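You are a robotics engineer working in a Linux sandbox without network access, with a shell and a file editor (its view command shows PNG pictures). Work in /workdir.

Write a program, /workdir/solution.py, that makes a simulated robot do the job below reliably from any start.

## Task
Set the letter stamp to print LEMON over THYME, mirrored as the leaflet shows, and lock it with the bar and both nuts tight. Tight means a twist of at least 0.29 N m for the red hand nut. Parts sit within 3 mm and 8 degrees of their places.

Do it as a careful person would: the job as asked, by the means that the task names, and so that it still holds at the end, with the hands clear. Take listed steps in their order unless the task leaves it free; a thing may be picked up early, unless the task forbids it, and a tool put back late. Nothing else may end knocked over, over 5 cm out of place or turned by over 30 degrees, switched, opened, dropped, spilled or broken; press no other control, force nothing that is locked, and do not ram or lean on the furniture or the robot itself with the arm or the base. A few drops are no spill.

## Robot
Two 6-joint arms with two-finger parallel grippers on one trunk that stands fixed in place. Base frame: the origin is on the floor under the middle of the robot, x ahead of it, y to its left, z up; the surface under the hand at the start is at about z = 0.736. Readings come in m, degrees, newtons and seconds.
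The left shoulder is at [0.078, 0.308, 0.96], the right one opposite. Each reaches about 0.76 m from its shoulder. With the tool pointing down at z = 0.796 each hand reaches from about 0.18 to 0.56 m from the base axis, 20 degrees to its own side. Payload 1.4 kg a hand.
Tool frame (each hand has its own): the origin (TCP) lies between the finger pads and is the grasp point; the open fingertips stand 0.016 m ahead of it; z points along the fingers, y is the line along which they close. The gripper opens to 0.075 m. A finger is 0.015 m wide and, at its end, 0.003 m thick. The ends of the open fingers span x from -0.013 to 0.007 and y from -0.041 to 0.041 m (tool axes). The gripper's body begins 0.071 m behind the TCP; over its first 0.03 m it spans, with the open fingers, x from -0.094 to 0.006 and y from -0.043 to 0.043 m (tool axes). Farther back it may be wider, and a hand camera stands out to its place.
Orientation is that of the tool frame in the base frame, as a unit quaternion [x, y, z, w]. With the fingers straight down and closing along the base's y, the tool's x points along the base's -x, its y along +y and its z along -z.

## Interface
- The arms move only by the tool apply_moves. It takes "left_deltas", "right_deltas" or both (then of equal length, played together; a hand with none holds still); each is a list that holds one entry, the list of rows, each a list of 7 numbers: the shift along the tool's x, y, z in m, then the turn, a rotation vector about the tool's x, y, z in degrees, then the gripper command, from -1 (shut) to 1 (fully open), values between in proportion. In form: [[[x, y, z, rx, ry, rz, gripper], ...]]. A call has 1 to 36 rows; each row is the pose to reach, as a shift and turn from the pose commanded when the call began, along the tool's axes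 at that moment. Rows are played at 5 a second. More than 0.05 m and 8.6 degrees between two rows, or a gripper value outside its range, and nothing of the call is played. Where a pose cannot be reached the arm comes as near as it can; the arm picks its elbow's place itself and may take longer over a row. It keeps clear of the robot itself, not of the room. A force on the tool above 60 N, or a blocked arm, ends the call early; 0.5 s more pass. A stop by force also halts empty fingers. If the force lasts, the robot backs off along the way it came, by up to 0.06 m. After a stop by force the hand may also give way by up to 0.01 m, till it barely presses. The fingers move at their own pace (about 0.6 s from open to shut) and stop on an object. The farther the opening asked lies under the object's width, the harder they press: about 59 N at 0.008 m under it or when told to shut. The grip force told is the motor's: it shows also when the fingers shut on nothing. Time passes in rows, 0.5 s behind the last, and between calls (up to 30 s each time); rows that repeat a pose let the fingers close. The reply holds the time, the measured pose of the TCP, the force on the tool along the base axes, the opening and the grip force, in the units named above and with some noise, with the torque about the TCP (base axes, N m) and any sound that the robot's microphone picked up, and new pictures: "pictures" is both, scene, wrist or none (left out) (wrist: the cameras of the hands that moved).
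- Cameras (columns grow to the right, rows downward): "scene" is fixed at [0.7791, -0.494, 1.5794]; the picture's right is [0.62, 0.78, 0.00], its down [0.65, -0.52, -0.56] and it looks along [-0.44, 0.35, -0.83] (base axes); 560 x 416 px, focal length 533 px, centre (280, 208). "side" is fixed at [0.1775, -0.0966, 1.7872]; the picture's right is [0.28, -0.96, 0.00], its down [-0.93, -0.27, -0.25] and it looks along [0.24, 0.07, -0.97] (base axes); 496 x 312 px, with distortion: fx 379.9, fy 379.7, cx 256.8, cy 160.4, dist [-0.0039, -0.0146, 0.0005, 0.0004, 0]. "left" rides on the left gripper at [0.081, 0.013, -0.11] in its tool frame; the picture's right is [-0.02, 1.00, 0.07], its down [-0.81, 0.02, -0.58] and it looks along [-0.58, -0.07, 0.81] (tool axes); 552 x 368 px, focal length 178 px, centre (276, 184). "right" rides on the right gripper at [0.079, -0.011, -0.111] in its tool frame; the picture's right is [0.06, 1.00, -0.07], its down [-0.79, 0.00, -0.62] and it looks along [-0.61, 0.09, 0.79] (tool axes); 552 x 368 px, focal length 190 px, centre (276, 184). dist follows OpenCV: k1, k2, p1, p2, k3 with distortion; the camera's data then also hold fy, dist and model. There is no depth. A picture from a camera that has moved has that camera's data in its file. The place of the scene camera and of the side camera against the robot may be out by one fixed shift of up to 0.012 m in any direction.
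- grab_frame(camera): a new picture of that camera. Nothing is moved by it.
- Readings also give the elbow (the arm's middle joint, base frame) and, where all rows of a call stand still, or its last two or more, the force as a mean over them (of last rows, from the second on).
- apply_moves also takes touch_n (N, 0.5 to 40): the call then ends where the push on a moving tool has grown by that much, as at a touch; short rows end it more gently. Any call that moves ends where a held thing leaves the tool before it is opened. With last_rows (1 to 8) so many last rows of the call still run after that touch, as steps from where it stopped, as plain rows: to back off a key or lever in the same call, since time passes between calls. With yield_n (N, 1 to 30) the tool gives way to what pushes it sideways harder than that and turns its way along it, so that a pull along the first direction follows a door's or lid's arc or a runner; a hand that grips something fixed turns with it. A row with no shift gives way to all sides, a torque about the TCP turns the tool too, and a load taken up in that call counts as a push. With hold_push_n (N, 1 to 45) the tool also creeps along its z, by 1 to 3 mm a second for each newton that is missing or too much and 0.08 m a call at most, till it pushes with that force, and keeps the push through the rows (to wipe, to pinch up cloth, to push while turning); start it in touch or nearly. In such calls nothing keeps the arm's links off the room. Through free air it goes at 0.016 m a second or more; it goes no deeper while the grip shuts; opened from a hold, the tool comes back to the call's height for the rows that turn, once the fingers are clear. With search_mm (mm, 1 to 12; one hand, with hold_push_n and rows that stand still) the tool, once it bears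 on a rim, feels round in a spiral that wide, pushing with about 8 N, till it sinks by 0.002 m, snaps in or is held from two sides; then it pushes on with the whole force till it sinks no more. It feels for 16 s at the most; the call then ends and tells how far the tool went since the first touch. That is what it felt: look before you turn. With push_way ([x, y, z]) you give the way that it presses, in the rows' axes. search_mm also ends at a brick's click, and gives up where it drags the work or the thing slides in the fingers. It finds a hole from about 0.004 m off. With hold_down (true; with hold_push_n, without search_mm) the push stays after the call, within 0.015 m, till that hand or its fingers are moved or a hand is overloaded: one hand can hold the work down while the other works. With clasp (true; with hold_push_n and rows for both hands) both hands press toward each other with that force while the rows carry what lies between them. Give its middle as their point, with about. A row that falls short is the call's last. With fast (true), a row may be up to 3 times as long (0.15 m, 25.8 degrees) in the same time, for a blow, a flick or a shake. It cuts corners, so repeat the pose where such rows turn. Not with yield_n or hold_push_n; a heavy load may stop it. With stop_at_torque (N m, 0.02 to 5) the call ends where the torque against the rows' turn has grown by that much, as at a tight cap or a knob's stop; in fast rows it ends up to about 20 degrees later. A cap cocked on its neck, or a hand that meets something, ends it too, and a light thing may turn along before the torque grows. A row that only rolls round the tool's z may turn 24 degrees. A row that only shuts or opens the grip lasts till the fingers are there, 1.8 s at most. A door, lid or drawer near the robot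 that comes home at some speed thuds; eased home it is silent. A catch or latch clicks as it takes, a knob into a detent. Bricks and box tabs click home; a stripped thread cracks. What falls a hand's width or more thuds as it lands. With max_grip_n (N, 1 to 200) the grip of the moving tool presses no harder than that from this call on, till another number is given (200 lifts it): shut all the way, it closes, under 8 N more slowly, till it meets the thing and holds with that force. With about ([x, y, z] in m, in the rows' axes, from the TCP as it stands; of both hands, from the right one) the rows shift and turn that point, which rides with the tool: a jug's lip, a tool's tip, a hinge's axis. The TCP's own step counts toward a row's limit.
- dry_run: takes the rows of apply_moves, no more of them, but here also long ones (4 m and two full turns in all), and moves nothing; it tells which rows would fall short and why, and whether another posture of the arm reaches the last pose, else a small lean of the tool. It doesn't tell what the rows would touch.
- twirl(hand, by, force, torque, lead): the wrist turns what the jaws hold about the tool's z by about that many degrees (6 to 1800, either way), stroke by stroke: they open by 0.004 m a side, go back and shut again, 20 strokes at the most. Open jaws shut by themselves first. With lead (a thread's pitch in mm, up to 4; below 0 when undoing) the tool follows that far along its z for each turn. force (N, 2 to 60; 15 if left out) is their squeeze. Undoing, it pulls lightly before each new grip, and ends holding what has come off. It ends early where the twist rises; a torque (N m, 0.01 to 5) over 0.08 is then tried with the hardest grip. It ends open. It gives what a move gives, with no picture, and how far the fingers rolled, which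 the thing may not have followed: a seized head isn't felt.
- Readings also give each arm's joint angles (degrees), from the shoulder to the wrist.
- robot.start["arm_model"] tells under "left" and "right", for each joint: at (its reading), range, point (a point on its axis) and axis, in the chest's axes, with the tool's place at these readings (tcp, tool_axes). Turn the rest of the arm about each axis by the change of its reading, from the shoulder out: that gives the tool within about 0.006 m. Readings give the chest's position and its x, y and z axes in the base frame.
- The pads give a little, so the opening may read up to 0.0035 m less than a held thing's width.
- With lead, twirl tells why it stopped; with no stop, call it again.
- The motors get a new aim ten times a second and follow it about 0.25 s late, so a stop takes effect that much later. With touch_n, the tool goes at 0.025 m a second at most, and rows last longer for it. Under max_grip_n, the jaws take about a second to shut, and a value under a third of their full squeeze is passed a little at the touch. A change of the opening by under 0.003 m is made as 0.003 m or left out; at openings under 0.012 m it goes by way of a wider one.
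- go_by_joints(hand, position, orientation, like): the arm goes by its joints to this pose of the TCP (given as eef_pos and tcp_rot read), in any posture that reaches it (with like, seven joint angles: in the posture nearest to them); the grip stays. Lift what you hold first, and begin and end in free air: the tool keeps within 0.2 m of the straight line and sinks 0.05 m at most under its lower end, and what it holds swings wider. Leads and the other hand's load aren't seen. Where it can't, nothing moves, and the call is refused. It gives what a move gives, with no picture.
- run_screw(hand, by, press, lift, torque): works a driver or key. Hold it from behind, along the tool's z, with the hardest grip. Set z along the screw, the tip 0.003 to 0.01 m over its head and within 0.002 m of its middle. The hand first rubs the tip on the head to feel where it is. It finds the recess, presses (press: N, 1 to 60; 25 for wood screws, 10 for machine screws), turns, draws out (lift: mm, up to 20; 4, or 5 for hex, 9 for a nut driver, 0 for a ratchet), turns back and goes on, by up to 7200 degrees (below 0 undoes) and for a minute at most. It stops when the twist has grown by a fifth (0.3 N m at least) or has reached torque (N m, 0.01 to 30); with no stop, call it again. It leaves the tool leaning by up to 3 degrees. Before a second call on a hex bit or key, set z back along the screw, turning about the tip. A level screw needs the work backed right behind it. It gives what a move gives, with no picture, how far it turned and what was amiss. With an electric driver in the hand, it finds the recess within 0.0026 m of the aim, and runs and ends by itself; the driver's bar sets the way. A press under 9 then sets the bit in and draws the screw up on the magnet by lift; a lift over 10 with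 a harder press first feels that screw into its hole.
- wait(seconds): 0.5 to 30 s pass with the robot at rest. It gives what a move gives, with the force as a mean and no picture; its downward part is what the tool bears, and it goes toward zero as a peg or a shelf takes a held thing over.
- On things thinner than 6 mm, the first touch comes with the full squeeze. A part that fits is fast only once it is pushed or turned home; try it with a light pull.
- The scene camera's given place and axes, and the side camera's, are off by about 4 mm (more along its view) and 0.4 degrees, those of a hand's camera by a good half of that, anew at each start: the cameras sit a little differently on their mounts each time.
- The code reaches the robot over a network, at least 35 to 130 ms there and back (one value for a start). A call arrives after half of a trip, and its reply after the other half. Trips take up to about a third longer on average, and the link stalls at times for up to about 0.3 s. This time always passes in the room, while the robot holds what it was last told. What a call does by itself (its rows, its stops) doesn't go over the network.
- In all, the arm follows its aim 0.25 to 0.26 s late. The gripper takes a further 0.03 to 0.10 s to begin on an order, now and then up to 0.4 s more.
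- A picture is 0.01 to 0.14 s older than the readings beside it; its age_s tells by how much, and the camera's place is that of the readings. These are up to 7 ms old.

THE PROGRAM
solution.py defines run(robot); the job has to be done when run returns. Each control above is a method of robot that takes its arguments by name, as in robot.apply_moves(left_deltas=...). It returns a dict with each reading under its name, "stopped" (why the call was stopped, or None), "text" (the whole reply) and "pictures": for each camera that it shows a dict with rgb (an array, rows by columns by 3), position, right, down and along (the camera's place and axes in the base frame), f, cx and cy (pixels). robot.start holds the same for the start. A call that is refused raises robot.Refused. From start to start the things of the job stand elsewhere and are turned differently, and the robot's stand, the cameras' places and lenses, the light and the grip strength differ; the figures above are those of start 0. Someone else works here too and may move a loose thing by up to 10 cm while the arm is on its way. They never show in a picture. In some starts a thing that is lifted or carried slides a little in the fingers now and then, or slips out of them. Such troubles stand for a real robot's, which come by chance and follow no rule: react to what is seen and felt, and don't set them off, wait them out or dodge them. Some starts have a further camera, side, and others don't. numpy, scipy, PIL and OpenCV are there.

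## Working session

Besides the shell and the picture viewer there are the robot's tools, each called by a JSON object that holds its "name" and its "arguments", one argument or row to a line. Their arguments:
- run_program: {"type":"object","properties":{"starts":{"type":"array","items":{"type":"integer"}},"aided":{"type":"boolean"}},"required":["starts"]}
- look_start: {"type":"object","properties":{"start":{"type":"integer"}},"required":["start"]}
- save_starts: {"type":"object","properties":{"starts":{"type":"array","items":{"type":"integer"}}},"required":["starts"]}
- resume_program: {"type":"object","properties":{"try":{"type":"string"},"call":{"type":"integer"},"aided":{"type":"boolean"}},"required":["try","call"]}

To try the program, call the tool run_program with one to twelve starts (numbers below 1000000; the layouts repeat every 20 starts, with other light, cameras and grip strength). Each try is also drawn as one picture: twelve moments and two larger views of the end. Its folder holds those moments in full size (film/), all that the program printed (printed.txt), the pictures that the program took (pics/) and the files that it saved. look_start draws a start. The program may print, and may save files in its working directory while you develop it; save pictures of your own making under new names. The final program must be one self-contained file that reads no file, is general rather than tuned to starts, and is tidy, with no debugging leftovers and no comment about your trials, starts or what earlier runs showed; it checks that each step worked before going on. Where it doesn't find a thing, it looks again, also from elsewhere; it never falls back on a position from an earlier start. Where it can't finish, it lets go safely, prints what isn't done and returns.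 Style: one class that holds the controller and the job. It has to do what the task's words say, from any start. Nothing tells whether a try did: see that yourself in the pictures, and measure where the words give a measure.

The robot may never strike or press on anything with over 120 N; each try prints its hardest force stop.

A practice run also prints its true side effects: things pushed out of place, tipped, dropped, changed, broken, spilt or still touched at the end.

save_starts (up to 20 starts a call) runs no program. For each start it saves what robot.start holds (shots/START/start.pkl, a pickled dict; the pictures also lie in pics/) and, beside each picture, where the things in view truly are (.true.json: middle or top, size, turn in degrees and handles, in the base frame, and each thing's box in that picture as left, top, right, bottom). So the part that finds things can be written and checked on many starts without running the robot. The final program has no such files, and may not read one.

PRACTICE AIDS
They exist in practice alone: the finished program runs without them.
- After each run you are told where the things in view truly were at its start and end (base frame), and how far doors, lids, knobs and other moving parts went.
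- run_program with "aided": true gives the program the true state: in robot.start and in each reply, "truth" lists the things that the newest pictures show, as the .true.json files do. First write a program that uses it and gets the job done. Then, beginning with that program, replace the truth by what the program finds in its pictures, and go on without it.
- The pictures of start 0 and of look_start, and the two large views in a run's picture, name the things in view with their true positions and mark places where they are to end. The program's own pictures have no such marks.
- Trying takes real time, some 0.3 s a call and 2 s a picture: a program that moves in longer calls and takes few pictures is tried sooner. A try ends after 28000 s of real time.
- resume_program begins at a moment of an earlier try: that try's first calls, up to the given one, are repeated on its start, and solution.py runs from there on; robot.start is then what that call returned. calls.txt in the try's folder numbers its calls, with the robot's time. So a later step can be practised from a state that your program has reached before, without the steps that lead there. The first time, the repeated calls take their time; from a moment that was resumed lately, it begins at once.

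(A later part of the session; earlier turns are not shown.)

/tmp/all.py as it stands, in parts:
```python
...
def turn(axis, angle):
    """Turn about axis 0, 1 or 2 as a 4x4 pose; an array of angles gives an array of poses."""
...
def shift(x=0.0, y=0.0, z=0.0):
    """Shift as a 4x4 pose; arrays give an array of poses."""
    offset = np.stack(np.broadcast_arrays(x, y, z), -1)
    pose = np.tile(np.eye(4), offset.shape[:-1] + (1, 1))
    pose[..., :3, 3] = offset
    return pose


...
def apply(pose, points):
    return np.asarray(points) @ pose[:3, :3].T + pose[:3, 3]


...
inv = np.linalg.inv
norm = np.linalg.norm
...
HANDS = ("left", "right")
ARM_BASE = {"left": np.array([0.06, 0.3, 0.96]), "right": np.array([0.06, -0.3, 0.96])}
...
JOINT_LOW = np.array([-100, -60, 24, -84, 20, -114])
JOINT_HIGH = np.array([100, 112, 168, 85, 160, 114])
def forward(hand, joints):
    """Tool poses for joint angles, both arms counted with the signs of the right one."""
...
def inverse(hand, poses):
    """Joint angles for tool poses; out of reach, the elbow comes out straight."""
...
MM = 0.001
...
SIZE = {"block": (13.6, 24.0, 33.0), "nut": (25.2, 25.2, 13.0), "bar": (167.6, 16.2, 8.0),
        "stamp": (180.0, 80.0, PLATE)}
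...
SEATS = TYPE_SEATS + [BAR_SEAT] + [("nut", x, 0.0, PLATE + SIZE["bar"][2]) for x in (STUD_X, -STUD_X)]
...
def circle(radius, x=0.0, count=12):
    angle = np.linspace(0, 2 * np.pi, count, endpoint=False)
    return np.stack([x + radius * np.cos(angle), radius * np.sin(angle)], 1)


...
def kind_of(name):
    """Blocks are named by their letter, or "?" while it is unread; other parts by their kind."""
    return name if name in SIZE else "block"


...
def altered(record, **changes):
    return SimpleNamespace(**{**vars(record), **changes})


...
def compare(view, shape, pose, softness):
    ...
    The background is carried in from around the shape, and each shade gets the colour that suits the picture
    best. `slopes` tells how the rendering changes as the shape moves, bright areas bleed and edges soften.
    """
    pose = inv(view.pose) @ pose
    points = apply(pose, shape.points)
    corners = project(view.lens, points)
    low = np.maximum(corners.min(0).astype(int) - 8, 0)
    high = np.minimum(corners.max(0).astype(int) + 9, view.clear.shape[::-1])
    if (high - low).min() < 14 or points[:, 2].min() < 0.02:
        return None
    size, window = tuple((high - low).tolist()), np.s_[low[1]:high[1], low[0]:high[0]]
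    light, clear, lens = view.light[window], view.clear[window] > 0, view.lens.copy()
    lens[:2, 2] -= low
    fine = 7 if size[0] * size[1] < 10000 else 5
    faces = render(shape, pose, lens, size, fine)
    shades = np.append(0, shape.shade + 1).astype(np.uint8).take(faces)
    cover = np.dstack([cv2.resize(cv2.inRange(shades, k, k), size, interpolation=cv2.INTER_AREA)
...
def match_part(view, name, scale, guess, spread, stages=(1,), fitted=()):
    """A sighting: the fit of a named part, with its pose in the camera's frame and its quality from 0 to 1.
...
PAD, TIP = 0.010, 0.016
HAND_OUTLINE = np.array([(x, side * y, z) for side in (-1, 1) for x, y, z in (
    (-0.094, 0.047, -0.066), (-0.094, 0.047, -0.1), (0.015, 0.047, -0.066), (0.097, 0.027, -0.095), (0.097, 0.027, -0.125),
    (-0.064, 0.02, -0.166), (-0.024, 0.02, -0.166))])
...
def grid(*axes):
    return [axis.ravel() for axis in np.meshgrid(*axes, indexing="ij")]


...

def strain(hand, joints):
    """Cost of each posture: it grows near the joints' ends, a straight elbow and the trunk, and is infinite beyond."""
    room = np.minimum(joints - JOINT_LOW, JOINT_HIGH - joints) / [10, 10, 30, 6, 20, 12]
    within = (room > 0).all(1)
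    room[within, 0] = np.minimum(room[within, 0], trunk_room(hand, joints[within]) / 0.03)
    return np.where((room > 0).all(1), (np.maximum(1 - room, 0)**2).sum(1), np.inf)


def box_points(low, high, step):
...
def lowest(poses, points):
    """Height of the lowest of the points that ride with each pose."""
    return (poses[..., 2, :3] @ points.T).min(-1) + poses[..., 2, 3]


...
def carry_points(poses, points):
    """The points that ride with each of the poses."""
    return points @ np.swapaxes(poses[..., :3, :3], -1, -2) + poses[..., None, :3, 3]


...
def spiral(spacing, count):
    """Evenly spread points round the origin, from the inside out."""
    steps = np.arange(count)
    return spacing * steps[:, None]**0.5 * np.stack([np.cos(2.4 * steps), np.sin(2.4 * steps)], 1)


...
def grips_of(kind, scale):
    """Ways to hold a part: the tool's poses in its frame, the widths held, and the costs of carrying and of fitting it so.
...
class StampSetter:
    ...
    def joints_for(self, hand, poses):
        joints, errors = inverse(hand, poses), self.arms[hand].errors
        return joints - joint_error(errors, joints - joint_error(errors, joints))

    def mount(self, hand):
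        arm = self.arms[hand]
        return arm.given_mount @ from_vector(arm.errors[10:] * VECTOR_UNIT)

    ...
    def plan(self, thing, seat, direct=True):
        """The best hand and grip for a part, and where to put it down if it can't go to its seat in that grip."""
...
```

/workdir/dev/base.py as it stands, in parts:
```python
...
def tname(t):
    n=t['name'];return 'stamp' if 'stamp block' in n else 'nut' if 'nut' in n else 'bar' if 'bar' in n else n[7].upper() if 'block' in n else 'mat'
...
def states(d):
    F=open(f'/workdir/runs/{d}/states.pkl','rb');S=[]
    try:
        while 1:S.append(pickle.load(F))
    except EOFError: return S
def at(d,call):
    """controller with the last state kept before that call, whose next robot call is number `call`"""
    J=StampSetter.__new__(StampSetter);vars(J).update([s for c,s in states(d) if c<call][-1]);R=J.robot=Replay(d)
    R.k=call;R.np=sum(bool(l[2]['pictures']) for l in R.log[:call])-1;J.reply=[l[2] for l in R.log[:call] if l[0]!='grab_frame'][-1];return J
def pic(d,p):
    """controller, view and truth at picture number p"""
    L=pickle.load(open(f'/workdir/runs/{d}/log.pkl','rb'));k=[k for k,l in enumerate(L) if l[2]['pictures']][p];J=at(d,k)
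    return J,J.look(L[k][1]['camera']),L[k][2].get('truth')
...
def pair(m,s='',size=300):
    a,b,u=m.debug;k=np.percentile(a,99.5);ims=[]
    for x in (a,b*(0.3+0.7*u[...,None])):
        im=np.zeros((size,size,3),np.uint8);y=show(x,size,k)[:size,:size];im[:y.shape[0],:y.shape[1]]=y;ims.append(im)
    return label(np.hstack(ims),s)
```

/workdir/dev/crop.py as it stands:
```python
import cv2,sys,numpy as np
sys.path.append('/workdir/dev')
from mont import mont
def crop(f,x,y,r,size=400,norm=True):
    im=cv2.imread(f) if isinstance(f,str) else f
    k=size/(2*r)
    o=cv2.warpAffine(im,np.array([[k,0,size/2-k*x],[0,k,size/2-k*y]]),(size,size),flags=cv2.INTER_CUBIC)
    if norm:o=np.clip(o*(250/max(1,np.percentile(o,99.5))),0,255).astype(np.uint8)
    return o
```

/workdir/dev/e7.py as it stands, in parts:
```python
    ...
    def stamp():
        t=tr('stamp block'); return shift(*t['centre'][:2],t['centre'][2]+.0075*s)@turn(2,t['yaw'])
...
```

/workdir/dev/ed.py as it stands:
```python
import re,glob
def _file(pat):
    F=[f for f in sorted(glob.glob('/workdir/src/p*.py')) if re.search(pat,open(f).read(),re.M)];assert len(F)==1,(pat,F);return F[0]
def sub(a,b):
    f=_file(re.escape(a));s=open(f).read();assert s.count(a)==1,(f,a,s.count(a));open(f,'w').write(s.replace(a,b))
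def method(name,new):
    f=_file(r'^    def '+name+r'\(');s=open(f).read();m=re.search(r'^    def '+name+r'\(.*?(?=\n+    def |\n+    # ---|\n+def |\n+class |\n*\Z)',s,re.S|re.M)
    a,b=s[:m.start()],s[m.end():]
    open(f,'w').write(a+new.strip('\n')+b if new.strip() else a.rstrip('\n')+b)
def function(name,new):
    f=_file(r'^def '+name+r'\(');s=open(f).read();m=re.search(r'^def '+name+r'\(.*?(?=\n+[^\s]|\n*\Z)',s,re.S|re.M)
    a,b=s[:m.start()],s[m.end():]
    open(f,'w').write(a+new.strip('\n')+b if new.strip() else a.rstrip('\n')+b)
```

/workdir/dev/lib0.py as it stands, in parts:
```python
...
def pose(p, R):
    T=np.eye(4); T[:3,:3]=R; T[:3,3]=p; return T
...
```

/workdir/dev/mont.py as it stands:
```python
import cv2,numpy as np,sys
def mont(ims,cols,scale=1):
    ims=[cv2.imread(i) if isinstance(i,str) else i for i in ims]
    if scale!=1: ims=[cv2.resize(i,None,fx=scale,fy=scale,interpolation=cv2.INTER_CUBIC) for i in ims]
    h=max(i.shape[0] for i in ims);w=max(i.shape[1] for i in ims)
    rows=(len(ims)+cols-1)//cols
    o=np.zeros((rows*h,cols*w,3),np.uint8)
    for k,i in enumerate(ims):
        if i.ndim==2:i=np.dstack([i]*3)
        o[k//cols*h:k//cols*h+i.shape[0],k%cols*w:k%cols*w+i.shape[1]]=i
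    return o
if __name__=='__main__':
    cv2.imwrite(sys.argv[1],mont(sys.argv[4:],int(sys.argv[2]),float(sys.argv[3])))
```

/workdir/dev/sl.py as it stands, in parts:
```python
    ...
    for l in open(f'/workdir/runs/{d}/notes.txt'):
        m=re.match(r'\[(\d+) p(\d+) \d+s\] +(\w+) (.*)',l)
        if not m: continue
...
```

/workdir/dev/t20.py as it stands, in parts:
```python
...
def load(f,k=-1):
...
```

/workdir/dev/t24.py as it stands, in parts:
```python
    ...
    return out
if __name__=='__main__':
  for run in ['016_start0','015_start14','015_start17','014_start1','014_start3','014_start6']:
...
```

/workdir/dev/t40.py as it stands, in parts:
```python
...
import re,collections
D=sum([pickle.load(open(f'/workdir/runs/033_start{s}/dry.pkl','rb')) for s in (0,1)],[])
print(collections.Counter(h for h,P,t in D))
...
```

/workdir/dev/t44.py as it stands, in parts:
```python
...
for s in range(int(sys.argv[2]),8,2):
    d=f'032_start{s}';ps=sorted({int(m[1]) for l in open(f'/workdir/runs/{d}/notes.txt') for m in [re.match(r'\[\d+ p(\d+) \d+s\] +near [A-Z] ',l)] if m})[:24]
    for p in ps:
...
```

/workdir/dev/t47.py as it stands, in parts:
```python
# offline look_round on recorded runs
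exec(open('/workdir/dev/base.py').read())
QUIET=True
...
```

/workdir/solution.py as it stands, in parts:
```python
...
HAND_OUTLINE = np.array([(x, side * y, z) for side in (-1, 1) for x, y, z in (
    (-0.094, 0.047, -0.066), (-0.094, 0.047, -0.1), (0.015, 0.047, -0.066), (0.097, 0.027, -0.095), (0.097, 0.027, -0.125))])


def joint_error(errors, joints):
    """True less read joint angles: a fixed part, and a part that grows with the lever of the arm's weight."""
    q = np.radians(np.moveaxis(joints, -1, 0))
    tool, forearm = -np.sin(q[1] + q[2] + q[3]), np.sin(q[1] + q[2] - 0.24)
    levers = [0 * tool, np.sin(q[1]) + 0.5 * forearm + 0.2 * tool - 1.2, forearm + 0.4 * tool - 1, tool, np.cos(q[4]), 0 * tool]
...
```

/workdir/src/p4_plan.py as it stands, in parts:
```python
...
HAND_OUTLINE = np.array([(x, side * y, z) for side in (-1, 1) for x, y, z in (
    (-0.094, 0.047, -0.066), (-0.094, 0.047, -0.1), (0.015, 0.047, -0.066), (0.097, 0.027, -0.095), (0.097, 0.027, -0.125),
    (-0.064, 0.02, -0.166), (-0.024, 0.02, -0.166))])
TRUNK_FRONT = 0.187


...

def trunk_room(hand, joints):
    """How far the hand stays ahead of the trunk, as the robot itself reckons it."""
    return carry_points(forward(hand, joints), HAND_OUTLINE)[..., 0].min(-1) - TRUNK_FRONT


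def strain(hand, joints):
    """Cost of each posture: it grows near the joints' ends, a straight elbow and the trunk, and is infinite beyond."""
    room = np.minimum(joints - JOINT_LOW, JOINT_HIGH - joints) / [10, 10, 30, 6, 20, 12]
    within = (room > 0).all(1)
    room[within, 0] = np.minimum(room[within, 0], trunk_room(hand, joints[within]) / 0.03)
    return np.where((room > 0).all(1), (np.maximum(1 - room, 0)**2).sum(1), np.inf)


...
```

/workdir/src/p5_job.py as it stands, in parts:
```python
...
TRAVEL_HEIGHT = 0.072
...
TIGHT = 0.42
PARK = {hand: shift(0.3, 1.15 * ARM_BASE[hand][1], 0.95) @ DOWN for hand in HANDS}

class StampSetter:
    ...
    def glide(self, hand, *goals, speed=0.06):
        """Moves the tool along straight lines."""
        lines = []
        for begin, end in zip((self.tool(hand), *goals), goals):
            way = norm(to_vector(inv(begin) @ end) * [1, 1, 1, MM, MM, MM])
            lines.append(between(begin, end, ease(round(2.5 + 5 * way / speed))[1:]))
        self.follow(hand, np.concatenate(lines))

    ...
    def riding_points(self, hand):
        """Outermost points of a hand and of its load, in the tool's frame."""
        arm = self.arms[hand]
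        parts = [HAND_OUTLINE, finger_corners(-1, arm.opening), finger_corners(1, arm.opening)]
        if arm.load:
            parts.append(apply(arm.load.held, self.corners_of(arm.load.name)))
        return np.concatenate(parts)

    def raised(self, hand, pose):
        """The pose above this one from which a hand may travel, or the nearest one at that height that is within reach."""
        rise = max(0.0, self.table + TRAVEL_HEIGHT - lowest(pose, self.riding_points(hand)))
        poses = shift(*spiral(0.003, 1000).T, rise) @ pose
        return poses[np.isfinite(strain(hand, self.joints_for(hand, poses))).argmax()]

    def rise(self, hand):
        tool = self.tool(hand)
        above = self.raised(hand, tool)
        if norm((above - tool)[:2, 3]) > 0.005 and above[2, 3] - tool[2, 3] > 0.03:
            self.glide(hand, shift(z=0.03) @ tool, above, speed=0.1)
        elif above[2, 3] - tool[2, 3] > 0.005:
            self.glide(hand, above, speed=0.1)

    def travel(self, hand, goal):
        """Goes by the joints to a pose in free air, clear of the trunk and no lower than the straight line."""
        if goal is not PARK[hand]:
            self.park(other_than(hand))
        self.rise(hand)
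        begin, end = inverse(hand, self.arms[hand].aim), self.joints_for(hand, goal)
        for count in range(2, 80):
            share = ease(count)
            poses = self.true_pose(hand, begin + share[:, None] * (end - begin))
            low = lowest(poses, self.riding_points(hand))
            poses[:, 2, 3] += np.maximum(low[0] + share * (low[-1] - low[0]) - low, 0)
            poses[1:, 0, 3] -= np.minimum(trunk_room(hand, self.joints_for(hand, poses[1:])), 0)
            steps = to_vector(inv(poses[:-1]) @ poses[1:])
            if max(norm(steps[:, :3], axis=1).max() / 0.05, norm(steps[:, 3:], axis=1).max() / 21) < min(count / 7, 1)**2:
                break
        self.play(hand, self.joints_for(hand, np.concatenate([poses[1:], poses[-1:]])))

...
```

View /workdir/dev/a.png

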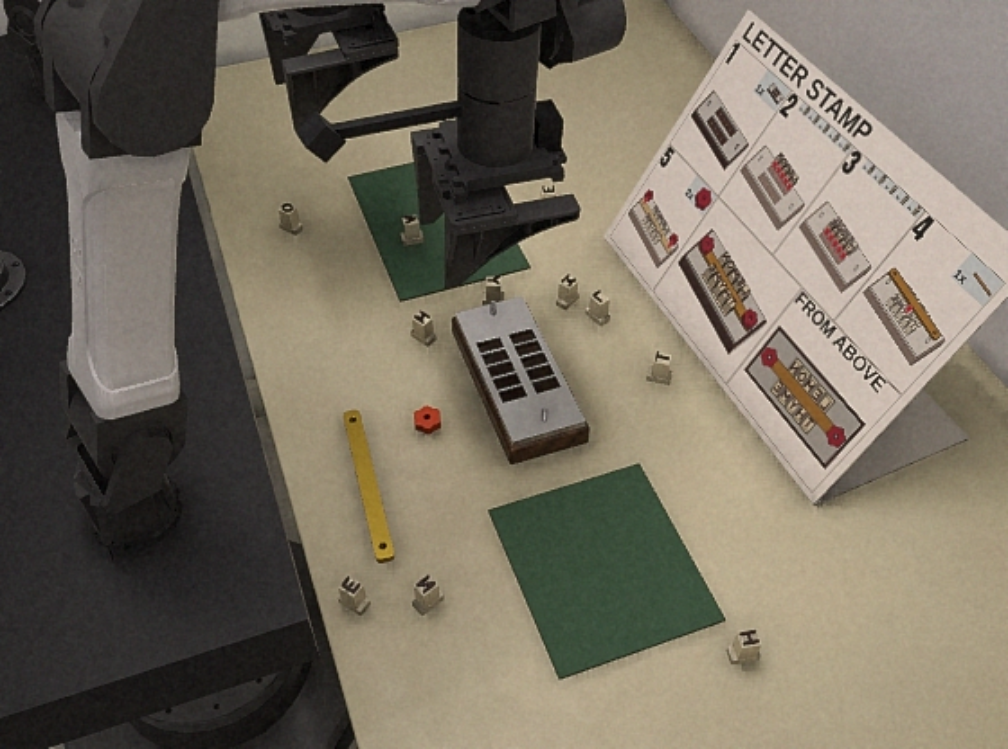

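```bash
cd /workdir; diff <(cat /tmp/src_032/p*.py) runs/033_start0/solution.py | grep '^>' | grep -v "^> *$" | sed -n '1,400p' | grep -n -A28 "def probe\|dry" | head -50; python - <<'EOF'
import pickle,collections,re
D=pickle.load(open('/workdir/runs/033_start0/dry.pkl','rb'));print(len(D),D[0])
EOF
```

```text
12:>         try: o=robot.r.dry_run(**{h+'_deltas':[[[*to_vector(inv(J.arms[h].aim)@P).tolist(),0]]]})
13->         except robot.Refused as e: o={'text':'REFUSED '+str(e)}
14->         out.append((h,P,o['text']))
15:>     pickle.dump(out,open('dry.pkl','wb'))
16-> # ---- development recorder
17-> import pickle as _pk, traceback as _tb, time as _time, zlib as _zl
18-> _run=run
19-> class _Rec:
20->     def __init__(s,r): s.r=r;s.start=r.start;s.Refused=r.Refused;s.log=[];s.add('start',{},r.start)
21->     def add(s,n,kw,o):
22->         o=dict(o);o['pictures']={c:dict(p,rgb=_zl.crc32(np.ascontiguousarray(p['rgb']).tobytes())) for c,p in (o.get('pictures') or {}).items()};s.log.append((n,kw,o))
23->     def __getattr__(s,n):
24->         def f(**kw):
25->             o=getattr(s.r,n)(**kw);s.add(n,kw,o);return o
26->         return f
27-> _notes=[]
28-> def note(*a):
29->     _notes.append(f"[{len(_R.log)-1} p{sum(bool(l[2]['pictures']) for l in _R.log)-1} {[l[2]['t'] for l in _R.log if 't' in l[2]][-1]:.0f}s] "+' '.join(_fmt(x) for x in a))
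30-> def run(robot):
31->     global _R
32->     _R=_Rec(robot);t0=_time.process_time()
33->     try: _run(_R)
34->     except Exception: _notes.append(_tb.format_exc());print(_notes[-1][-120:])
35->     finally:
36->         note('cpu',_time.process_time()-t0)
37->         _pk.dump(_R.log,open('log.pkl','wb'));open('notes.txt','w').write('\n'.join(_notes)+'\n')
38-> def tname(t):
39->     n=t['name'];return 'stamp' if 'stamp block' in n else 'nut' if 'nut' in n else 'bar' if 'bar' in n else n[7].upper() if 'block' in n else 'mat'
40-> def versus(J,th,back=None):
41->     c=J.middle_of(th);L=[l[2]['truth'] for l in _R.log if l[2].get('truth') and l[2]['pictures']];T=sum(L[-1:] if th.checked else L,[])
42->     T=[t for t in T if tname(t)!='mat']
43->     if not T: return ''
1500 ('right', array([[ 0.82384557, -0.55322624, -0.12336617,  0.27702331],
       [-0.54496835, -0.83294709,  0.09596166,  0.11093737],
       [-0.155846  , -0.01182693, -0.98771056,  0.90764876],
       [ 0.        ,  0.        ,  0.        ,  1.        ]]), 'every row is in reach')
```

```bash
cd /workdir; grep -n -B12 "robot.r.dry_run" runs/033_start0/solution.py | head -16 | cut -c1-220; cat > dev/t48.py <<'EOF'
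exec(open('/workdir/dev/base.py').read())
import re,collections
D=sum((pickle.load(open(f'/workdir/runs/033_start{s}/dry.pkl','rb')) for s in (0,1)),[])
for t,n in collections.Counter(re.sub(r'[-\d.]+','#',d[2])[:230] for d in D).most_common(12): print(n,t)
EOF
python dev/t48.py
```

```text
1853-
1854-def run(robot):
1855-    import pickle
1856-    J=StampSetter(robot)
1857-    for h in HANDS: J.park(h)
1858-    rng=np.random.default_rng(int(robot.start['left_eef_pos'][0]*1e4));out=[]
1859-    h='right' if rng.random()<.5 else 'left';s=np.sign(ARM_BASE[h][1])
1860-    while len(out)<1500:
1861-        p=np.array([rng.uniform(.14,.42),s*rng.uniform(-.2,.55),rng.uniform(.75,.92)])
1862-        P=shift(*p)@turn(2,heading(p-ARM_BASE[h]))@turn(1,rng.uniform(-50,35))@turn(0,rng.uniform(-35,35))@turn(2,rng.uniform(-110,110))@DOWN
1863-        q=inverse(h,P)
1864-        if not within_limits(q) or norm((forward(h,q)-P)[:3,3])>1e-3: continue
1865:        try: o=robot.r.dry_run(**{h+'_deltas':[[[*to_vector(inv(J.arms[h].aim)@P).tolist(),0]]]})
2314 every row is in reach
199 right hand would fall short: row # (row #: the arm would meet the robot's body; short by # m and # degrees; no clear posture reaches the last pose from here)
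189 left hand would fall short: row # (row #: the arm would meet the robot's body; short by # m and # degrees; no clear posture reaches the last pose from here)
135 right hand would fall short: row # (row #: the arm would meet the robot's body; short by # m and # degrees; no clear posture reaches the last pose from here; it does with the tool turned by [#, #, #] degrees about the base axes)
129 left hand would fall short: row # (row #: the arm would meet the robot's body; short by # m and # degrees; no clear posture reaches the last pose from here; it does with the tool turned by [#, #, #] degrees about the base axes)
14 right hand would fall short: row # (row #: the arm would meet the robot's body; short by # m and # degrees; another posture of the arm reaches the last pose)
13 left hand would fall short: row # (row #: the arm would meet the robot's body; short by # m and # degrees; another posture of the arm reaches the last pose)
2 right hand would fall short: row # (row #: joint # at its end (# is at the shoulder); short by # m and # degrees; no clear posture reaches the last pose from here)
2 left hand would fall short: row # (row #: joint # at its end (# is at the shoulder); short by # m and # degrees; no clear posture reaches the last pose from here)
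2 left hand would fall short: row # (row #: the arm would meet the other arm; short by # m and # degrees; no clear posture reaches the last pose from here; it does with the tool turned by [#, #, #] degrees about the base axes)
1 right hand would fall short: row # (row #: joint # at its end (# is at the shoulder); short by # m and # degrees; another posture of the arm reaches the last pose)
```

```bash
cd /workdir; cat > dev/t48.py <<'EOF'
exec(open('/workdir/dev/base.py').read())
import re,collections
D=sum((pickle.load(open(f'/workdir/runs/033_start{s}/dry.pkl','rb')) for s in (0,1)),[])
D=[d for d in D if 'in reach' in d[2] or "robot's body" in d[2] and 'another' not in d[2]]
P=np.array([d[1] for d in D]);bad=np.array(['short' in d[2] for d in D])
pts=np.concatenate([HAND_OUTLINE,[(0,0,0),(-.044,0,-.166),(-.07,0,-.067)]])
W=carry_points(P,pts)
im=np.full((3*300,4*330,3),255,np.uint8)
for j,ks in enumerate([(0,7),(1,8),(2,9),(3,10),(4,11),(14,),(15,),(16,)]):
    ox,oy=j%4*330,j//4*450
    for x in np.arange(.05,.3,.05): cv2.line(im,(ox+int((x-.03)*1300),oy),(ox+int((x-.03)*1300),oy+440),(200,200,200))
    for z in np.arange(.75,1.1,.05): cv2.line(im,(ox,oy+int((1.08-z)*1300)),(ox+320,oy+int((1.08-z)*1300)),(200,200,200));cv2.putText(im,f'{z:.2f}',(ox,oy+int((1.08-z)*1300)),0,.35,(0,0,0))
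    for b in (1,0):
      for w in W[bad==b][:,ks]:
        x,y,z=w[w[:,0].argmin()]
        if x<.27: cv2.circle(im,(ox+int((x-.03)*1300),oy+int((1.08-z)*1300)),2,(0,0,255) if b else (0,160,0) if abs(y)<.44 else (255,0,0),-1)
    cv2.putText(im,str(pts[ks[0]]),(ox+40,oy+14),0,.45,(0,0,0))
cv2.imwrite('dev/a.png',im)
EOF
python dev/t48.py
```

```text
(no output)
```

View /workdir/dev/a.png

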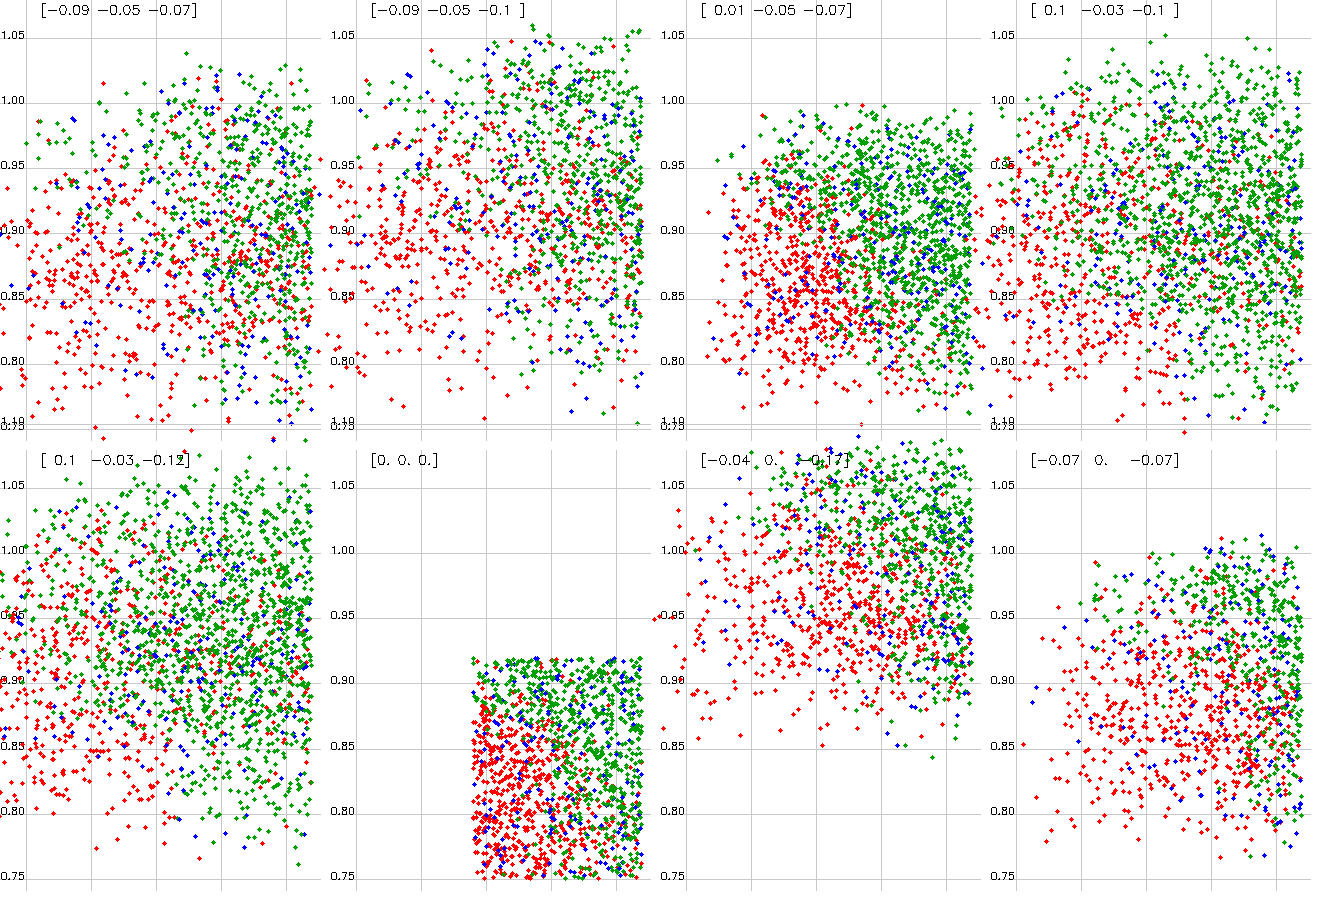

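```bash
cd /workdir; cat > dev/t48.py <<'EOF'
exec(open('/workdir/dev/base.py').read())
from scipy.optimize import minimize
D=sum((pickle.load(open(f'/workdir/runs/033_start{s}/dry.pkl','rb')) for s in (0,1)),[])
D=[d for d in D if 'in reach' in d[2] or "robot's body" in d[2] and 'another' not in d[2]]
P=np.array([d[1] for d in D]);bad=np.array(['short' in d[2] for d in D])
def room(v,P):
    Y,Z0,Z1=v[:3];S=v[3:].reshape(-1,4);pts=np.concatenate([S[:,:3],S[:,:3]*[1,-1,1]]);r=np.tile(S[:,3],2)
    W=carry_points(P,pts);b=np.stack([W[...,0]-.15,abs(W[...,1])-Y,np.maximum(Z0-W[...,2],W[...,2]-Z1)],-1)
    return (norm(np.maximum(b,0),axis=-1)+np.minimum(b.max(-1),0)-r).min(1)
np.set_printoptions(precision=3)
for z0 in (.7,.84):
  v=np.array([.45,z0,.9, -.07,.02,-.085,.05, .08,.01,-.11,.04, -.044,0.001,-.166,.05, 0,.02,-.01,.02,0,.02,-.08,.04])
  for s in (.01,.003):
    v0=v.copy();v=least_squares(lambda v:np.append(np.sqrt(np.logaddexp(0,(room(v,P)*np.where(bad,1,-1)/s).clip(-20,6))),(v-v0)*30),v,diff_step=1e-4,max_nfev=60).x
  r=room(v,P);print(v[:3],v[3:].reshape(-1,4),((r<0)!=bad).sum(),np.sort(r[bad])[-12:],np.sort(r[~bad])[:12],sep='\n')
EOF
python dev/t48.py
```

```text
[0.419 0.7   0.854]
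[[-0.038  0.011 -0.082  0.074]
 [ 0.09   0.005 -0.127  0.024]
 [-0.035 -0.002 -0.172  0.038]
 [ 0.01   0.037  0.005  0.019]
 [-0.021  0.02  -0.041  0.058]]
66
[0.029 0.029 0.031 0.033 0.035 0.036 0.038 0.04  0.041 0.043 0.048 0.058]
[-0.02  -0.01  -0.009 -0.007 -0.007 -0.007 -0.007 -0.006 -0.004 -0.004 -0.004 -0.004]
[0.418 0.8   0.852]
[[-0.034  0.018 -0.07   0.071]
 [ 0.088  0.005 -0.127  0.027]
 [-0.03   0.    -0.16   0.046]
 [ 0.023  0.04   0.008  0.012]
 [-0.003  0.033 -0.006  0.03 ]]
70
[0.025 0.028 0.029 0.03  0.033 0.034 0.034 0.036 0.036 0.037 0.043 0.055]
[-0.012 -0.01  -0.01  -0.008 -0.007 -0.005 -0.005 -0.004 -0.003 -0.003 -0.003 -0.002]
```

```bash
cd /workdir; cat > dev/t48.py <<'EOF'
exec(open('/workdir/dev/base.py').read())
import re
D=sum((pickle.load(open(f'/workdir/runs/033_start{s}/dry.pkl','rb')) for s in (0,1)),[])
D=[d for d in D if 'in reach' in d[2] or "robot's body" in d[2] and 'another' not in d[2]]
P=np.array([d[1] for d in D]);bad=np.array(['short' in d[2] for d in D])
def room(v,P):
    Y,Z0,Z1=v[:3];S=v[3:].reshape(-1,4);pts=np.concatenate([S[:,:3],S[:,:3]*[1,-1,1]]);r=np.tile(S[:,3],2)
    W=carry_points(P,pts);b=np.stack([W[...,0]-.15,abs(W[...,1])-Y,np.maximum(Z0-W[...,2],W[...,2]-Z1)],-1)
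    return (norm(np.maximum(b,0),axis=-1)+np.minimum(b.max(-1),0)-r).min(1)
np.set_printoptions(precision=3)
v=np.array([.419,.5,.854,-0.038,0.011,-0.082,0.074,0.09,0.005,-0.127,0.024,-0.035,-0.002,-0.172,0.038,0.01,0.037,0.005,0.019,-0.021,0.02,-0.041,0.058])
r=room(v,P)
for k in np.nonzero(bad&(r>.008))[0]: print(D[k][0][0],round(r[k],3),P[k][:3,3],inverse(D[k][0],P[k]).round(0),apply(P[k],[.09,0,-.127]),re.search('short by ([\d.]+)',D[k][2])[1])
J=at('032_start5',120);t=[t for t in J.things if t.name=='E' and t.pose[0,3]<.2][0];g=grips_of('block',J.scale)
x, yaw, lean = grid([0], range(0, 360, 90), range(-90, 91, 10))
for sl in (0,):
  P=t.pose@turn(2,sl)@g.poses;q=J.joints_for('right',P);ok=((q>JOINT_LOW)&(q<JOINT_HIGH)).all(1)&(P[:,2,2]<-.55)
  for k in np.nonzero(ok)[0]:
    r=room(v,forward('right',q[k:k+1]))
    if r>-.02:print(sl,k,yaw[k],lean[k],forward('right',q[k])[:3,3],r,lowest(P[k],HAND_OUTLINE)-J.table)
EOF
python dev/t48.py 2>/dev/null
```

```text
r 0.023 [ 0.157 -0.362  0.912] [-28. -54. 150.  72. 108.  99.] [ 0.209 -0.249  1.006] 0.033
r 0.028 [ 0.193 -0.274  0.912] [-17. -13. 137.  65.  65. -11.] [ 0.106 -0.32   1.033] 0.011
r 0.01 [ 0.161 -0.295  0.886] [ 21. -33. 149.  64. 113.  53.] [ 0.068 -0.208  0.975] 0.058
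r 0.011 [0.234 0.011 0.755] [ 51.  32. 123.  12.  56. -69.] [ 0.317 -0.112  0.805] 0.016
r 0.03 [ 0.172 -0.433  0.894] [-55. -42. 153.  40.  82. -13.] [ 0.062 -0.344  0.959] 0.06
r 0.021 [ 0.177 -0.252  0.892] [  1. -30. 147.  56.  69. -21.] [ 0.083 -0.33   0.988] 0.038
r 0.029 [ 0.145 -0.444  0.901] [-38. -51. 157.  43. 119.  32.] [ 0.123 -0.294  0.935] 0.089
r 0.022 [ 0.144 -0.281  0.917] [ 30. -19. 138.  80. 113.  72.] [ 0.081 -0.169  1.006] 0.013
r 0.015 [ 0.192 -0.3    0.916] [-60. -18. 150.  64.  49.  11.] [ 0.105 -0.287  1.044] 0.01
r 0.008 [ 0.195 -0.205  0.884] [ 65. -14. 144.  51. 128.  36.] [ 0.056 -0.22   0.953] 0.084
r 0.043 [ 0.221 -0.337  0.894] [ 24. -13. 145.  51. 131.  18.] [ 0.104 -0.275  0.976] 0.024
r 0.015 [ 0.171 -0.379  0.894] [-38. -14. 138.  60.  88.  -2.] [ 0.1   -0.335  1.025] 0.018
r 0.012 [ 0.207 -0.298  0.833] [ 21.  -1. 146.  41. 109.   4.] [ 0.118 -0.282  0.96 ] 0.035
r 0.058 [ 0.244 -0.228  0.908] [ 42. -26. 144.  41. 114.  -2.] [ 0.118 -0.276  0.986] 0.015
r 0.04 [ 0.204 -0.382  0.919] [  8. -12. 139.  60. 131.  14.] [ 0.114 -0.294  1.01 ] 0.016
l 0.035 [0.201 0.204 0.918] [-33. -48. 150.  45.  97.  20.] [0.11  0.316 0.977] 0.022
l 0.012 [0.191 0.295 0.899] [  4. -48. 152.  59.  81. -60.] [0.12  0.194 0.993] 0.011
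l 0.033 [0.196 0.441 0.888] [ 47. -41. 156.  30.  93.   6.] [0.085 0.346 0.941] 0.054
l 0.048 [0.209 0.387 0.906] [  0. -17. 141.  53.  55. -16.] [0.119 0.292 0.99 ] 0.016
l 0.038 [0.215 0.418 0.903] [ 49. -46. 156.  32. 105.   3.] [0.092 0.332 0.944] 0.042
l 0.039 [0.196 0.222 0.909] [  1. -31. 147.  52. 123.  15.] [0.089 0.308 0.983] 0.048
l 0.035 [0.217 0.303 0.888] [-13. -42. 154.  45.  68. -32.] [0.089 0.24  0.951] 0.041
0 23 90 -50 [ 0.194 -0.381  0.762] [-0.009] -0.0028538416088886853
0 24 90 -40 [ 0.196 -0.382  0.764] [-0.009] 0.01809080779023886
0 25 90 -30 [ 0.196 -0.382  0.766] [-0.008] 0.03911505575894081
0 26 90 -20 [ 0.197 -0.382  0.769] [-0.007] 0.059580091161470894
0 27 90 -10 [ 0.198 -0.381  0.771] [-0.008] 0.07886409425293084
0 28 90 0 [ 0.198 -0.38   0.774] [-0.012] 0.09638113035756324
0 29 90 10 [ 0.198 -0.378  0.777] [-0.019] 0.09304306404875662
0 42 180 -50 [ 0.205 -0.364  0.763] [0.004] -0.003382469812098554
0 43 180 -40 [ 0.206 -0.365  0.766] [0.004] 0.017545808794743878
0 44 180 -30 [ 0.206 -0.367  0.768] [0.004] 0.03858078295261591
0 45 180 -20 [ 0.207 -0.368  0.771] [0.006] 0.059067069577467546
0 46 180 -10 [ 0.208 -0.37   0.774] [0.006] 0.07840337097373706
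0 47 180 0 [ 0.207 -0.372  0.776] [0.] 0.09599641897687639
0 48 180 10 [ 0.206 -0.375  0.777] [-0.01] 0.09354751054860766
```

```bash
cd /workdir; cat > /tmp/e.py <<'EOF'
exec(open('/workdir/dev/ed.py').read())
sub('''(0.097, 0.027, -0.125),
    (-0.064, 0.02, -0.166), (-0.024, 0.02, -0.166))])
TRUNK_FRONT = 0.187
''','''(0.097, 0.027, -0.125))])

# The robot keeps these balls round a hand (middle, radius) off its shelf (front, top) and off the arm's foot.
HAND_BALLS = np.array([(x, side * y, z, radius) for side in (-1, 1) for x, y, z, radius in (
    (10, 37, 5, 19), (-21, 20, -41, 58), (-38, 11, -82, 74), (90, 5, -127, 24))]) * MM
SHELF, ARM_FOOT = (0.15, 0.854), 0.045
''')
function('trunk_room','''
def trunk_room(hand, joints):
    """How far the hand stays off the trunk, as the robot itself reckons it."""
    middles = carry_points(forward(hand, joints), HAND_BALLS[:, :3])
    shelf = norm(np.maximum(middles[..., ::2] - SHELF, 0), axis=-1)
    foot = norm((middles - ARM_BASE[hand])[..., :2], axis=-1) - ARM_FOOT
    return (np.minimum(shelf, foot) - HAND_BALLS[:, 3]).min(-1)
''')
sub('''trunk_room(hand, joints[within]) / 0.03)''','''trunk_room(hand, joints[within]) / 0.035)''')
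method('raised','''
    def raised(self, hand, pose):
        """The pose above this one from which a hand may travel; where room is short there, it lies a little aside."""
        rise, offsets = max(0.0, self.table + TRAVEL_HEIGHT - lowest(pose, self.riding_points(hand))), spiral(0.003, 1000)
        poses = shift(*offsets.T, rise) @ pose
        return poses[(strain(hand, self.joints_for(hand, poses)) + norm(offsets, axis=1) / 0.035).argmin()]
''')
method('rise','''
    def rise(self, hand):
        tool = self.tool(hand)
        above = self.raised(hand, tool)
        way = (above - tool)[:3, 3]
        if way[2] > 0.005:
            self.glide(hand, *[shift(z=min(way[2], 0.03)) @ tool] * int(norm(way[:2]) > 0.004), above, speed=0.1)
''')
sub('''            poses[1:, 0, 3] -= np.minimum(trunk_room(hand, self.joints_for(hand, poses[1:])), 0)
''','''            poses[:, 0, 3] += np.maximum(0.015 - trunk_room(hand, self.joints_for(hand, poses)), 0)
''')
EOF
python /tmp/e.py; sed -i 's/PARK = {hand: shift(0.3, /PARK = {hand: shift(0.28, /' src/p5_job.py; cat > dev/t48.py <<'EOF'
exec(open('/workdir/dev/base.py').read())
for s in (0,1):
    D=pickle.load(open(f'/workdir/runs/033_start{s}/dry.pkl','rb'))
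    D=[d for d in D if 'in reach' in d[2] or "robot's body" in d[2] and 'another' not in d[2]]
    P=np.array([d[1] for d in D]);bad=np.array(['short' in d[2] for d in D]);r=trunk_room(D[0][0],inverse(D[0][0],P))
    b=[-1,-.02,-.01,-.005,0,.005,.01,.02,1];print(np.histogram(r[bad],b)[0],np.histogram(r[~bad],b)[0])
for d,c in (('032_start0',200),('032_start7',120),('032_start5',120)):
    J=at(d,c);print(d,J.stamp.pose[:2,3],J.middle,[trunk_room(h,J.joints_for(h,PARK[h])) for h in HANDS])
    for t in J.things:
        if t.trust>.3 and t.name not in('stamp',) and t.pose[0,3]<.33:
            t0=time.time();seat=[s for s in SEATS if kind_of(s[0])==kind_of(t.name)][0];print(t.pose[:2,3],end=' ')
            try:J.plan(t,seat)
            except RuntimeError as e:print(e)
    print(time.time()-t0)
EOF
python dev/t48.py
```

```text
[227  67  20  12   3   3   2   0] [ 29   9   8  17  26  43  87 930]
[218  52  31  13   2   2   0   0] [ 18  12   4  17  25  29  81 979]
032_start0 [ 0.36 -0.11] [ 0.45 -0.17] [np.float64(0.07282844804483732), np.float64(0.06957117860657461)]
[ 0.26 -0.1 ] plan bar right cost 1.54 take 1.43 grip 59 slack 0 tilt 17.73 direct
[ 0.27 -0.26] plan nut right cost 0.03 take 0.03 grip 15 slack 0 tilt 1.17 direct
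[0.32 0.02] plan H right cost 0.1 take 0.0 grip 47 slack 0 tilt 0.99 direct
0.23479437828063965
032_start7 [ 0.52 -0.11] [ 0.51 -0.11] [np.float64(0.06451310255091186), np.float64(0.0676942008030238)]
[ 0.32 -0.2 ] plan Y right cost 0.38 take 0.02 grip 10 slack 0 tilt 8.44 direct
0.05702352523803711
032_start5 [ 0.4  -0.19] [ 0.42 -0.19] [np.float64(0.07629017299930343), np.float64(0.0809750835145292)]
[ 0.3  -0.21] plan nut right cost 0.0 take 0.0 grip 15 slack 0 tilt 1.26 direct
[ 0.23 -0.26] plan bar right cost 3.37 take 3.07 grip 59 slack 0 tilt 19.09 direct
[ 0.24 -0.39] plan N right cost 0.09 take 0.01 grip 47 slack 0 tilt 0.3 direct
[ 0.28 -0.02] plan E right cost 0.09 take 0.0 grip 47 slack 0 tilt 0.76 direct
[ 0.18 -0.37] plan E right cost 1.61 take 1.13 grip 46 slack 0 tilt 10.62 direct
[0.25 0.11] plan O right cost 0.09 take 0.0 grip 47 slack 0 tilt 1.09 direct
0.13988208770751953
```

```bash
cd /workdir; cat > /tmp/e.py <<'EOF'
exec(open('/workdir/dev/ed.py').read())
function('strain','''
def strain(hand, joints):
    """Cost of each posture: it grows near the joints' ends, a straight elbow and the trunk, and is infinite beyond."""
    room = np.minimum(joints - JOINT_LOW, JOINT_HIGH - joints) / [10, 10, 30, 6, 20, 12]
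    within = (room > 0).all(1)
    room[within, 0] = np.minimum(room[within, 0], (trunk_room(hand, joints[within]) + 0.005) / 0.04)
    return np.where((room > 0).all(1), (np.maximum(1 - room, 0)**2 + 4 * np.exp(-12 * abs(room))).sum(1), np.inf)
''')
method('rise','''
    def rise(self, hand):
        tool = self.tool(hand)
        above = self.raised(hand, tool)
        way = (above - tool)[:3, 3]
        if way[2] > 0.005:
            clear = [shift(z=min(way[2], 0.03)) @ tool] if norm(way[:2]) > 0.004 else []
            self.glide(hand, *clear, above, speed=0.1)
''')
sub('points[:, 2].min() < 0.02','points[:, 2].min() < 0.006')
EOF
python /tmp/e.py; cat > dev/t49.py <<'EOF'
# held blocks: nominal fit against swung fits
exec(open('/workdir/dev/base.py').read())
import re
def held(d):
    for l in open(f'/workdir/runs/{d}/notes.txt'):
        m=re.match(r'\[(\d+) p(\d+) \d+s\] +(\w+) (.*)',l)
        if not m: continue
        if m[3]=='plan': name=m[4].split()[0];g=int(m[4].split()[7])
        if m[3]=='berth': name=None
        v=lambda:np.array(m[4][m[4].index('[')+1:m[4].index(']')].split(),float)
        if m[3]=='grip' and name: sc=states(d)[-1][1]['scale'];H=shift(*v()*MM)@inv(grips_of(kind_of(name),sc).poses[g])
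        if m[3]=='load' and name:
            s=float(m[4].split()[0]);yield int(m[2]),name,g,H,s
            if s>.3: H=shift(*v()[:3]*MM)@H
if __name__=='__main__':
  for d in sys.argv[1:]:
    for p,name,g,H,s in held(d):
        if name in SIZE or s>.45: continue
        J,view,T=pic(d,p);it=altered(view,pose=J.mount(view.hand));R=[]
        for sw in (0,-30,-15,15,30):
            M=[match_part(it,name,J.scale,shift(sl,0,PAD)@turn(1,sw)@shift(z=-PAD)@H,[3,.5,.3,.1,.1,.1],(2,1)) for sl in (-.005,0,.005)]
            m=max(M,key=lambda m:m.score);R.append(f'{m.score:.2f}/{m.detail:.2f}')
        P=J.tool(view.hand)@H;c=apply(P,[0,0,.016]);t=min([t for t in T if len(tname(t))==1],key=lambda t:norm(c-t['centre']))
        print(d[-2:],p,name,g,s,*R,'tilt est',round(np.degrees(np.arccos(P[2,2]))),'true',t['tilt'])
EOF
python dev/t49.py 032_start{2,3,4} > /tmp/o1 & python dev/t49.py 032_start{0,1,5,6,7} > /tmp/o2; wait; cat /tmp/o1 /tmp/o2
```

```text
t2 48 L 47 0.32 0.33/0.95 0.38/0.87 0.36/0.76 0.39/0.11 0.45/0.96 tilt est 1 true 1
t2 56 E 11 0.23 0.30/0.83 0.62/0.76 0.55/0.77 0.34/0.48 0.35/0.85 tilt est 1 true 2
t2 57 E 11 0.29 0.29/-0.15 0.38/0.70 0.30/-0.09 0.44/0.67 0.36/-0.06 tilt est 1 true 47
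t2 58 E 11 0.15 0.40/0.84 0.35/0.69 0.29/0.78 0.41/0.86 0.43/0.13 tilt est 1 true 48
t3 45 E 10 0.4 0.40/0.57 0.53/0.76 0.49/0.86 0.34/0.68 0.38/0.90 tilt est 0 true 0
t3 66 M 10 0.34 0.53/0.96 0.32/0.45 0.31/0.92 0.55/0.83 0.70/0.90 tilt est 0 true 1
t3 70 M 10 0.39 0.40/0.96 0.22/0.42 0.38/0.87 0.65/0.52 0.79/0.97 tilt est 0 true 0
t3 174 T 66 0.35 0.38/0.58 0.00/0.30 0.17/0.69 0.25/0.29 0.41/0.97 tilt est 0 true 1
t3 202 H 70 0.44 0.44/0.87 0.39/0.40 0.30/0.22 0.48/0.36 0.52/0.00 tilt est 1 true 2
t3 203 H 70 0.36 0.37/0.86 0.25/0.18 0.18/-0.43 0.35/0.29 0.25/0.00 tilt est 1 true 2
t3 213 Y 47 0.4 0.40/0.75 0.36/-0.00 0.29/0.75 0.48/0.77 0.57/0.50 tilt est 0 true 1
t4 44 L 48 0.42 0.43/0.94 0.16/0.39 0.15/0.64 0.41/0.90 0.58/0.60 tilt est 1 true 1
t1 40 L 47 0.34 0.50/0.47 0.23/0.69 0.36/0.80 0.47/0.39 0.39/0.67 tilt est 0 true 1
t1 54 M 14 0.45 0.54/0.88 0.52/0.50 0.54/0.24 0.67/0.97 0.64/0.84 tilt est 1 true 3
t6 53 L 70 0.43 0.55/0.62 0.60/0.26 0.35/0.76 0.67/0.60 0.48/0.00 tilt est 0 true 2
t6 67 E 13 0.41 0.66/0.21 0.38/0.62 0.52/0.71 0.52/0.98 0.58/0.00 tilt est 1 true 1
t7 58 M 28 0.11 0.23/0.70 0.44/0.76 0.39/0.84 0.33/0.91 0.45/0.82 tilt est 0 true 0
t7 189 ? 18 0.0 0.60/0.91 0.80/0.93 0.79/0.90 0.66/0.00 0.85/0.00 tilt est 90 true 90
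t7 190 ? 18 0.0 0.49/0.60 0.67/0.95 0.55/0.45 0.49/0.00 0.65/0.00 tilt est 90 true 90
t7 203 ? 18 0.0 0.47/0.98 0.58/0.98 0.53/0.99 0.43/0.00 0.71/0.00 tilt est 90 true 90
t7 204 ? 18 0.0 0.71/0.95 0.85/0.95 0.77/0.91 0.70/0.00 0.92/0.00 tilt est 90 true 91
```

```bash
cd /workdir; cat > dev/t50.py <<'EOF'
__name__='x';exec(open('/workdir/dev/t49.py').read())
A=[];ims=[]
for d in sys.argv[1:]:
    for p,name,g,H,s in held(d):
        if name in SIZE: continue
        J,view,T=pic(d,p);it=altered(view,pose=J.mount(view.hand))
        M=[match_part(it,name,J.scale,shift(sl)@H,[3,.5,.3,.1,.1,.1],(2,1)) for sl in (0,-.004,.004)]
        A.append(M[0].strokes);b=max(M,key=lambda m:m.strokes)
        if M[0].strokes<.4 or abs((b.pose-M[0].pose)[0,3])>.001 or s<.3:
            print(d[-2:],p,name,g,*[f'{m.score:.2f}/{m.strokes:.2f}@{(m.pose-H)[0,3]*1000:.1f}' for m in M]);ims.append(pair(b,f'{d[-1]} {p}',130))
print(np.percentile(A,[5,10,25,50,90]));pickle.dump(ims,open(f'/tmp/ims{sys.argv[1][-1]}.pkl','wb'))
EOF
python dev/t50.py 032_start{2,3,4} > /tmp/o1 & python dev/t50.py 032_start{0,1,5,6,7} > /tmp/o2; wait; cat /tmp/o1 /tmp/o2; python -c "
exec(open('dev/base.py').read())
cv2.imwrite('dev/a.png',mont(sum((pickle.load(open(f'/tmp/ims{k}.pkl','rb')) for k in '20'),[])[:30],5))"
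```

```text
t2 56 E 11 0.23/0.44@-0.7 0.20/0.39@-1.2 0.28/0.47@-0.4
t2 57 E 11 0.29/0.72@-1.2 0.33/0.63@-3.2 0.36/0.10@3.1
t2 58 E 11 0.13/0.68@-0.9 0.41/0.69@-2.6 0.37/0.07@3.3
t2 72 O 71 0.61/0.56@0.2 0.60/0.55@-0.0 0.77/0.82@2.5
t3 53 M 51 0.60/0.74@-1.0 0.68/0.66@-1.3 0.35/0.76@1.9
t3 202 H 70 0.44/0.59@-0.7 0.16/0.03@-7.8 0.57/0.67@2.2
t4 51 E 33 0.55/0.43@-0.4 0.49/0.63@-2.7 0.44/0.19@4.5
t4 76 O 31 0.60/0.61@1.2 0.59/0.59@1.1 0.48/0.82@2.7
[0.55 0.62 0.73 0.84 0.95]
t0 103 Y 12 0.89/0.74@-0.3 0.48/0.83@-4.2 0.90/0.77@-0.1
t6 53 L 70 0.44/0.29@-2.3 0.44/0.27@-2.7 0.07/0.39@3.2
t6 77 E 11 0.51/0.27@-1.1 0.45/0.18@-2.6 0.61/0.39@-0.3
t6 100 N 33 0.48/0.55@0.1 0.48/0.57@-0.2 0.42/0.64@1.6
t7 58 M 28 0.08/0.16@-1.9 0.05/0.05@-3.5 0.19/0.40@-0.9
t7 189 ? 18 0.00/0.35@1.6 0.63/0.40@-3.5 0.56/0.65@6.6
t7 190 ? 18 0.00/0.30@1.2 0.45/0.26@-3.2 0.03/0.67@5.6
t7 203 ? 18 0.00/0.57@0.9 0.29/0.23@-3.0 0.39/0.62@5.4
t7 204 ? 18 0.00/0.50@1.0 0.46/0.25@-2.8 0.61/0.64@5.7
[0.5  0.56 0.72 0.86 0.95]
```

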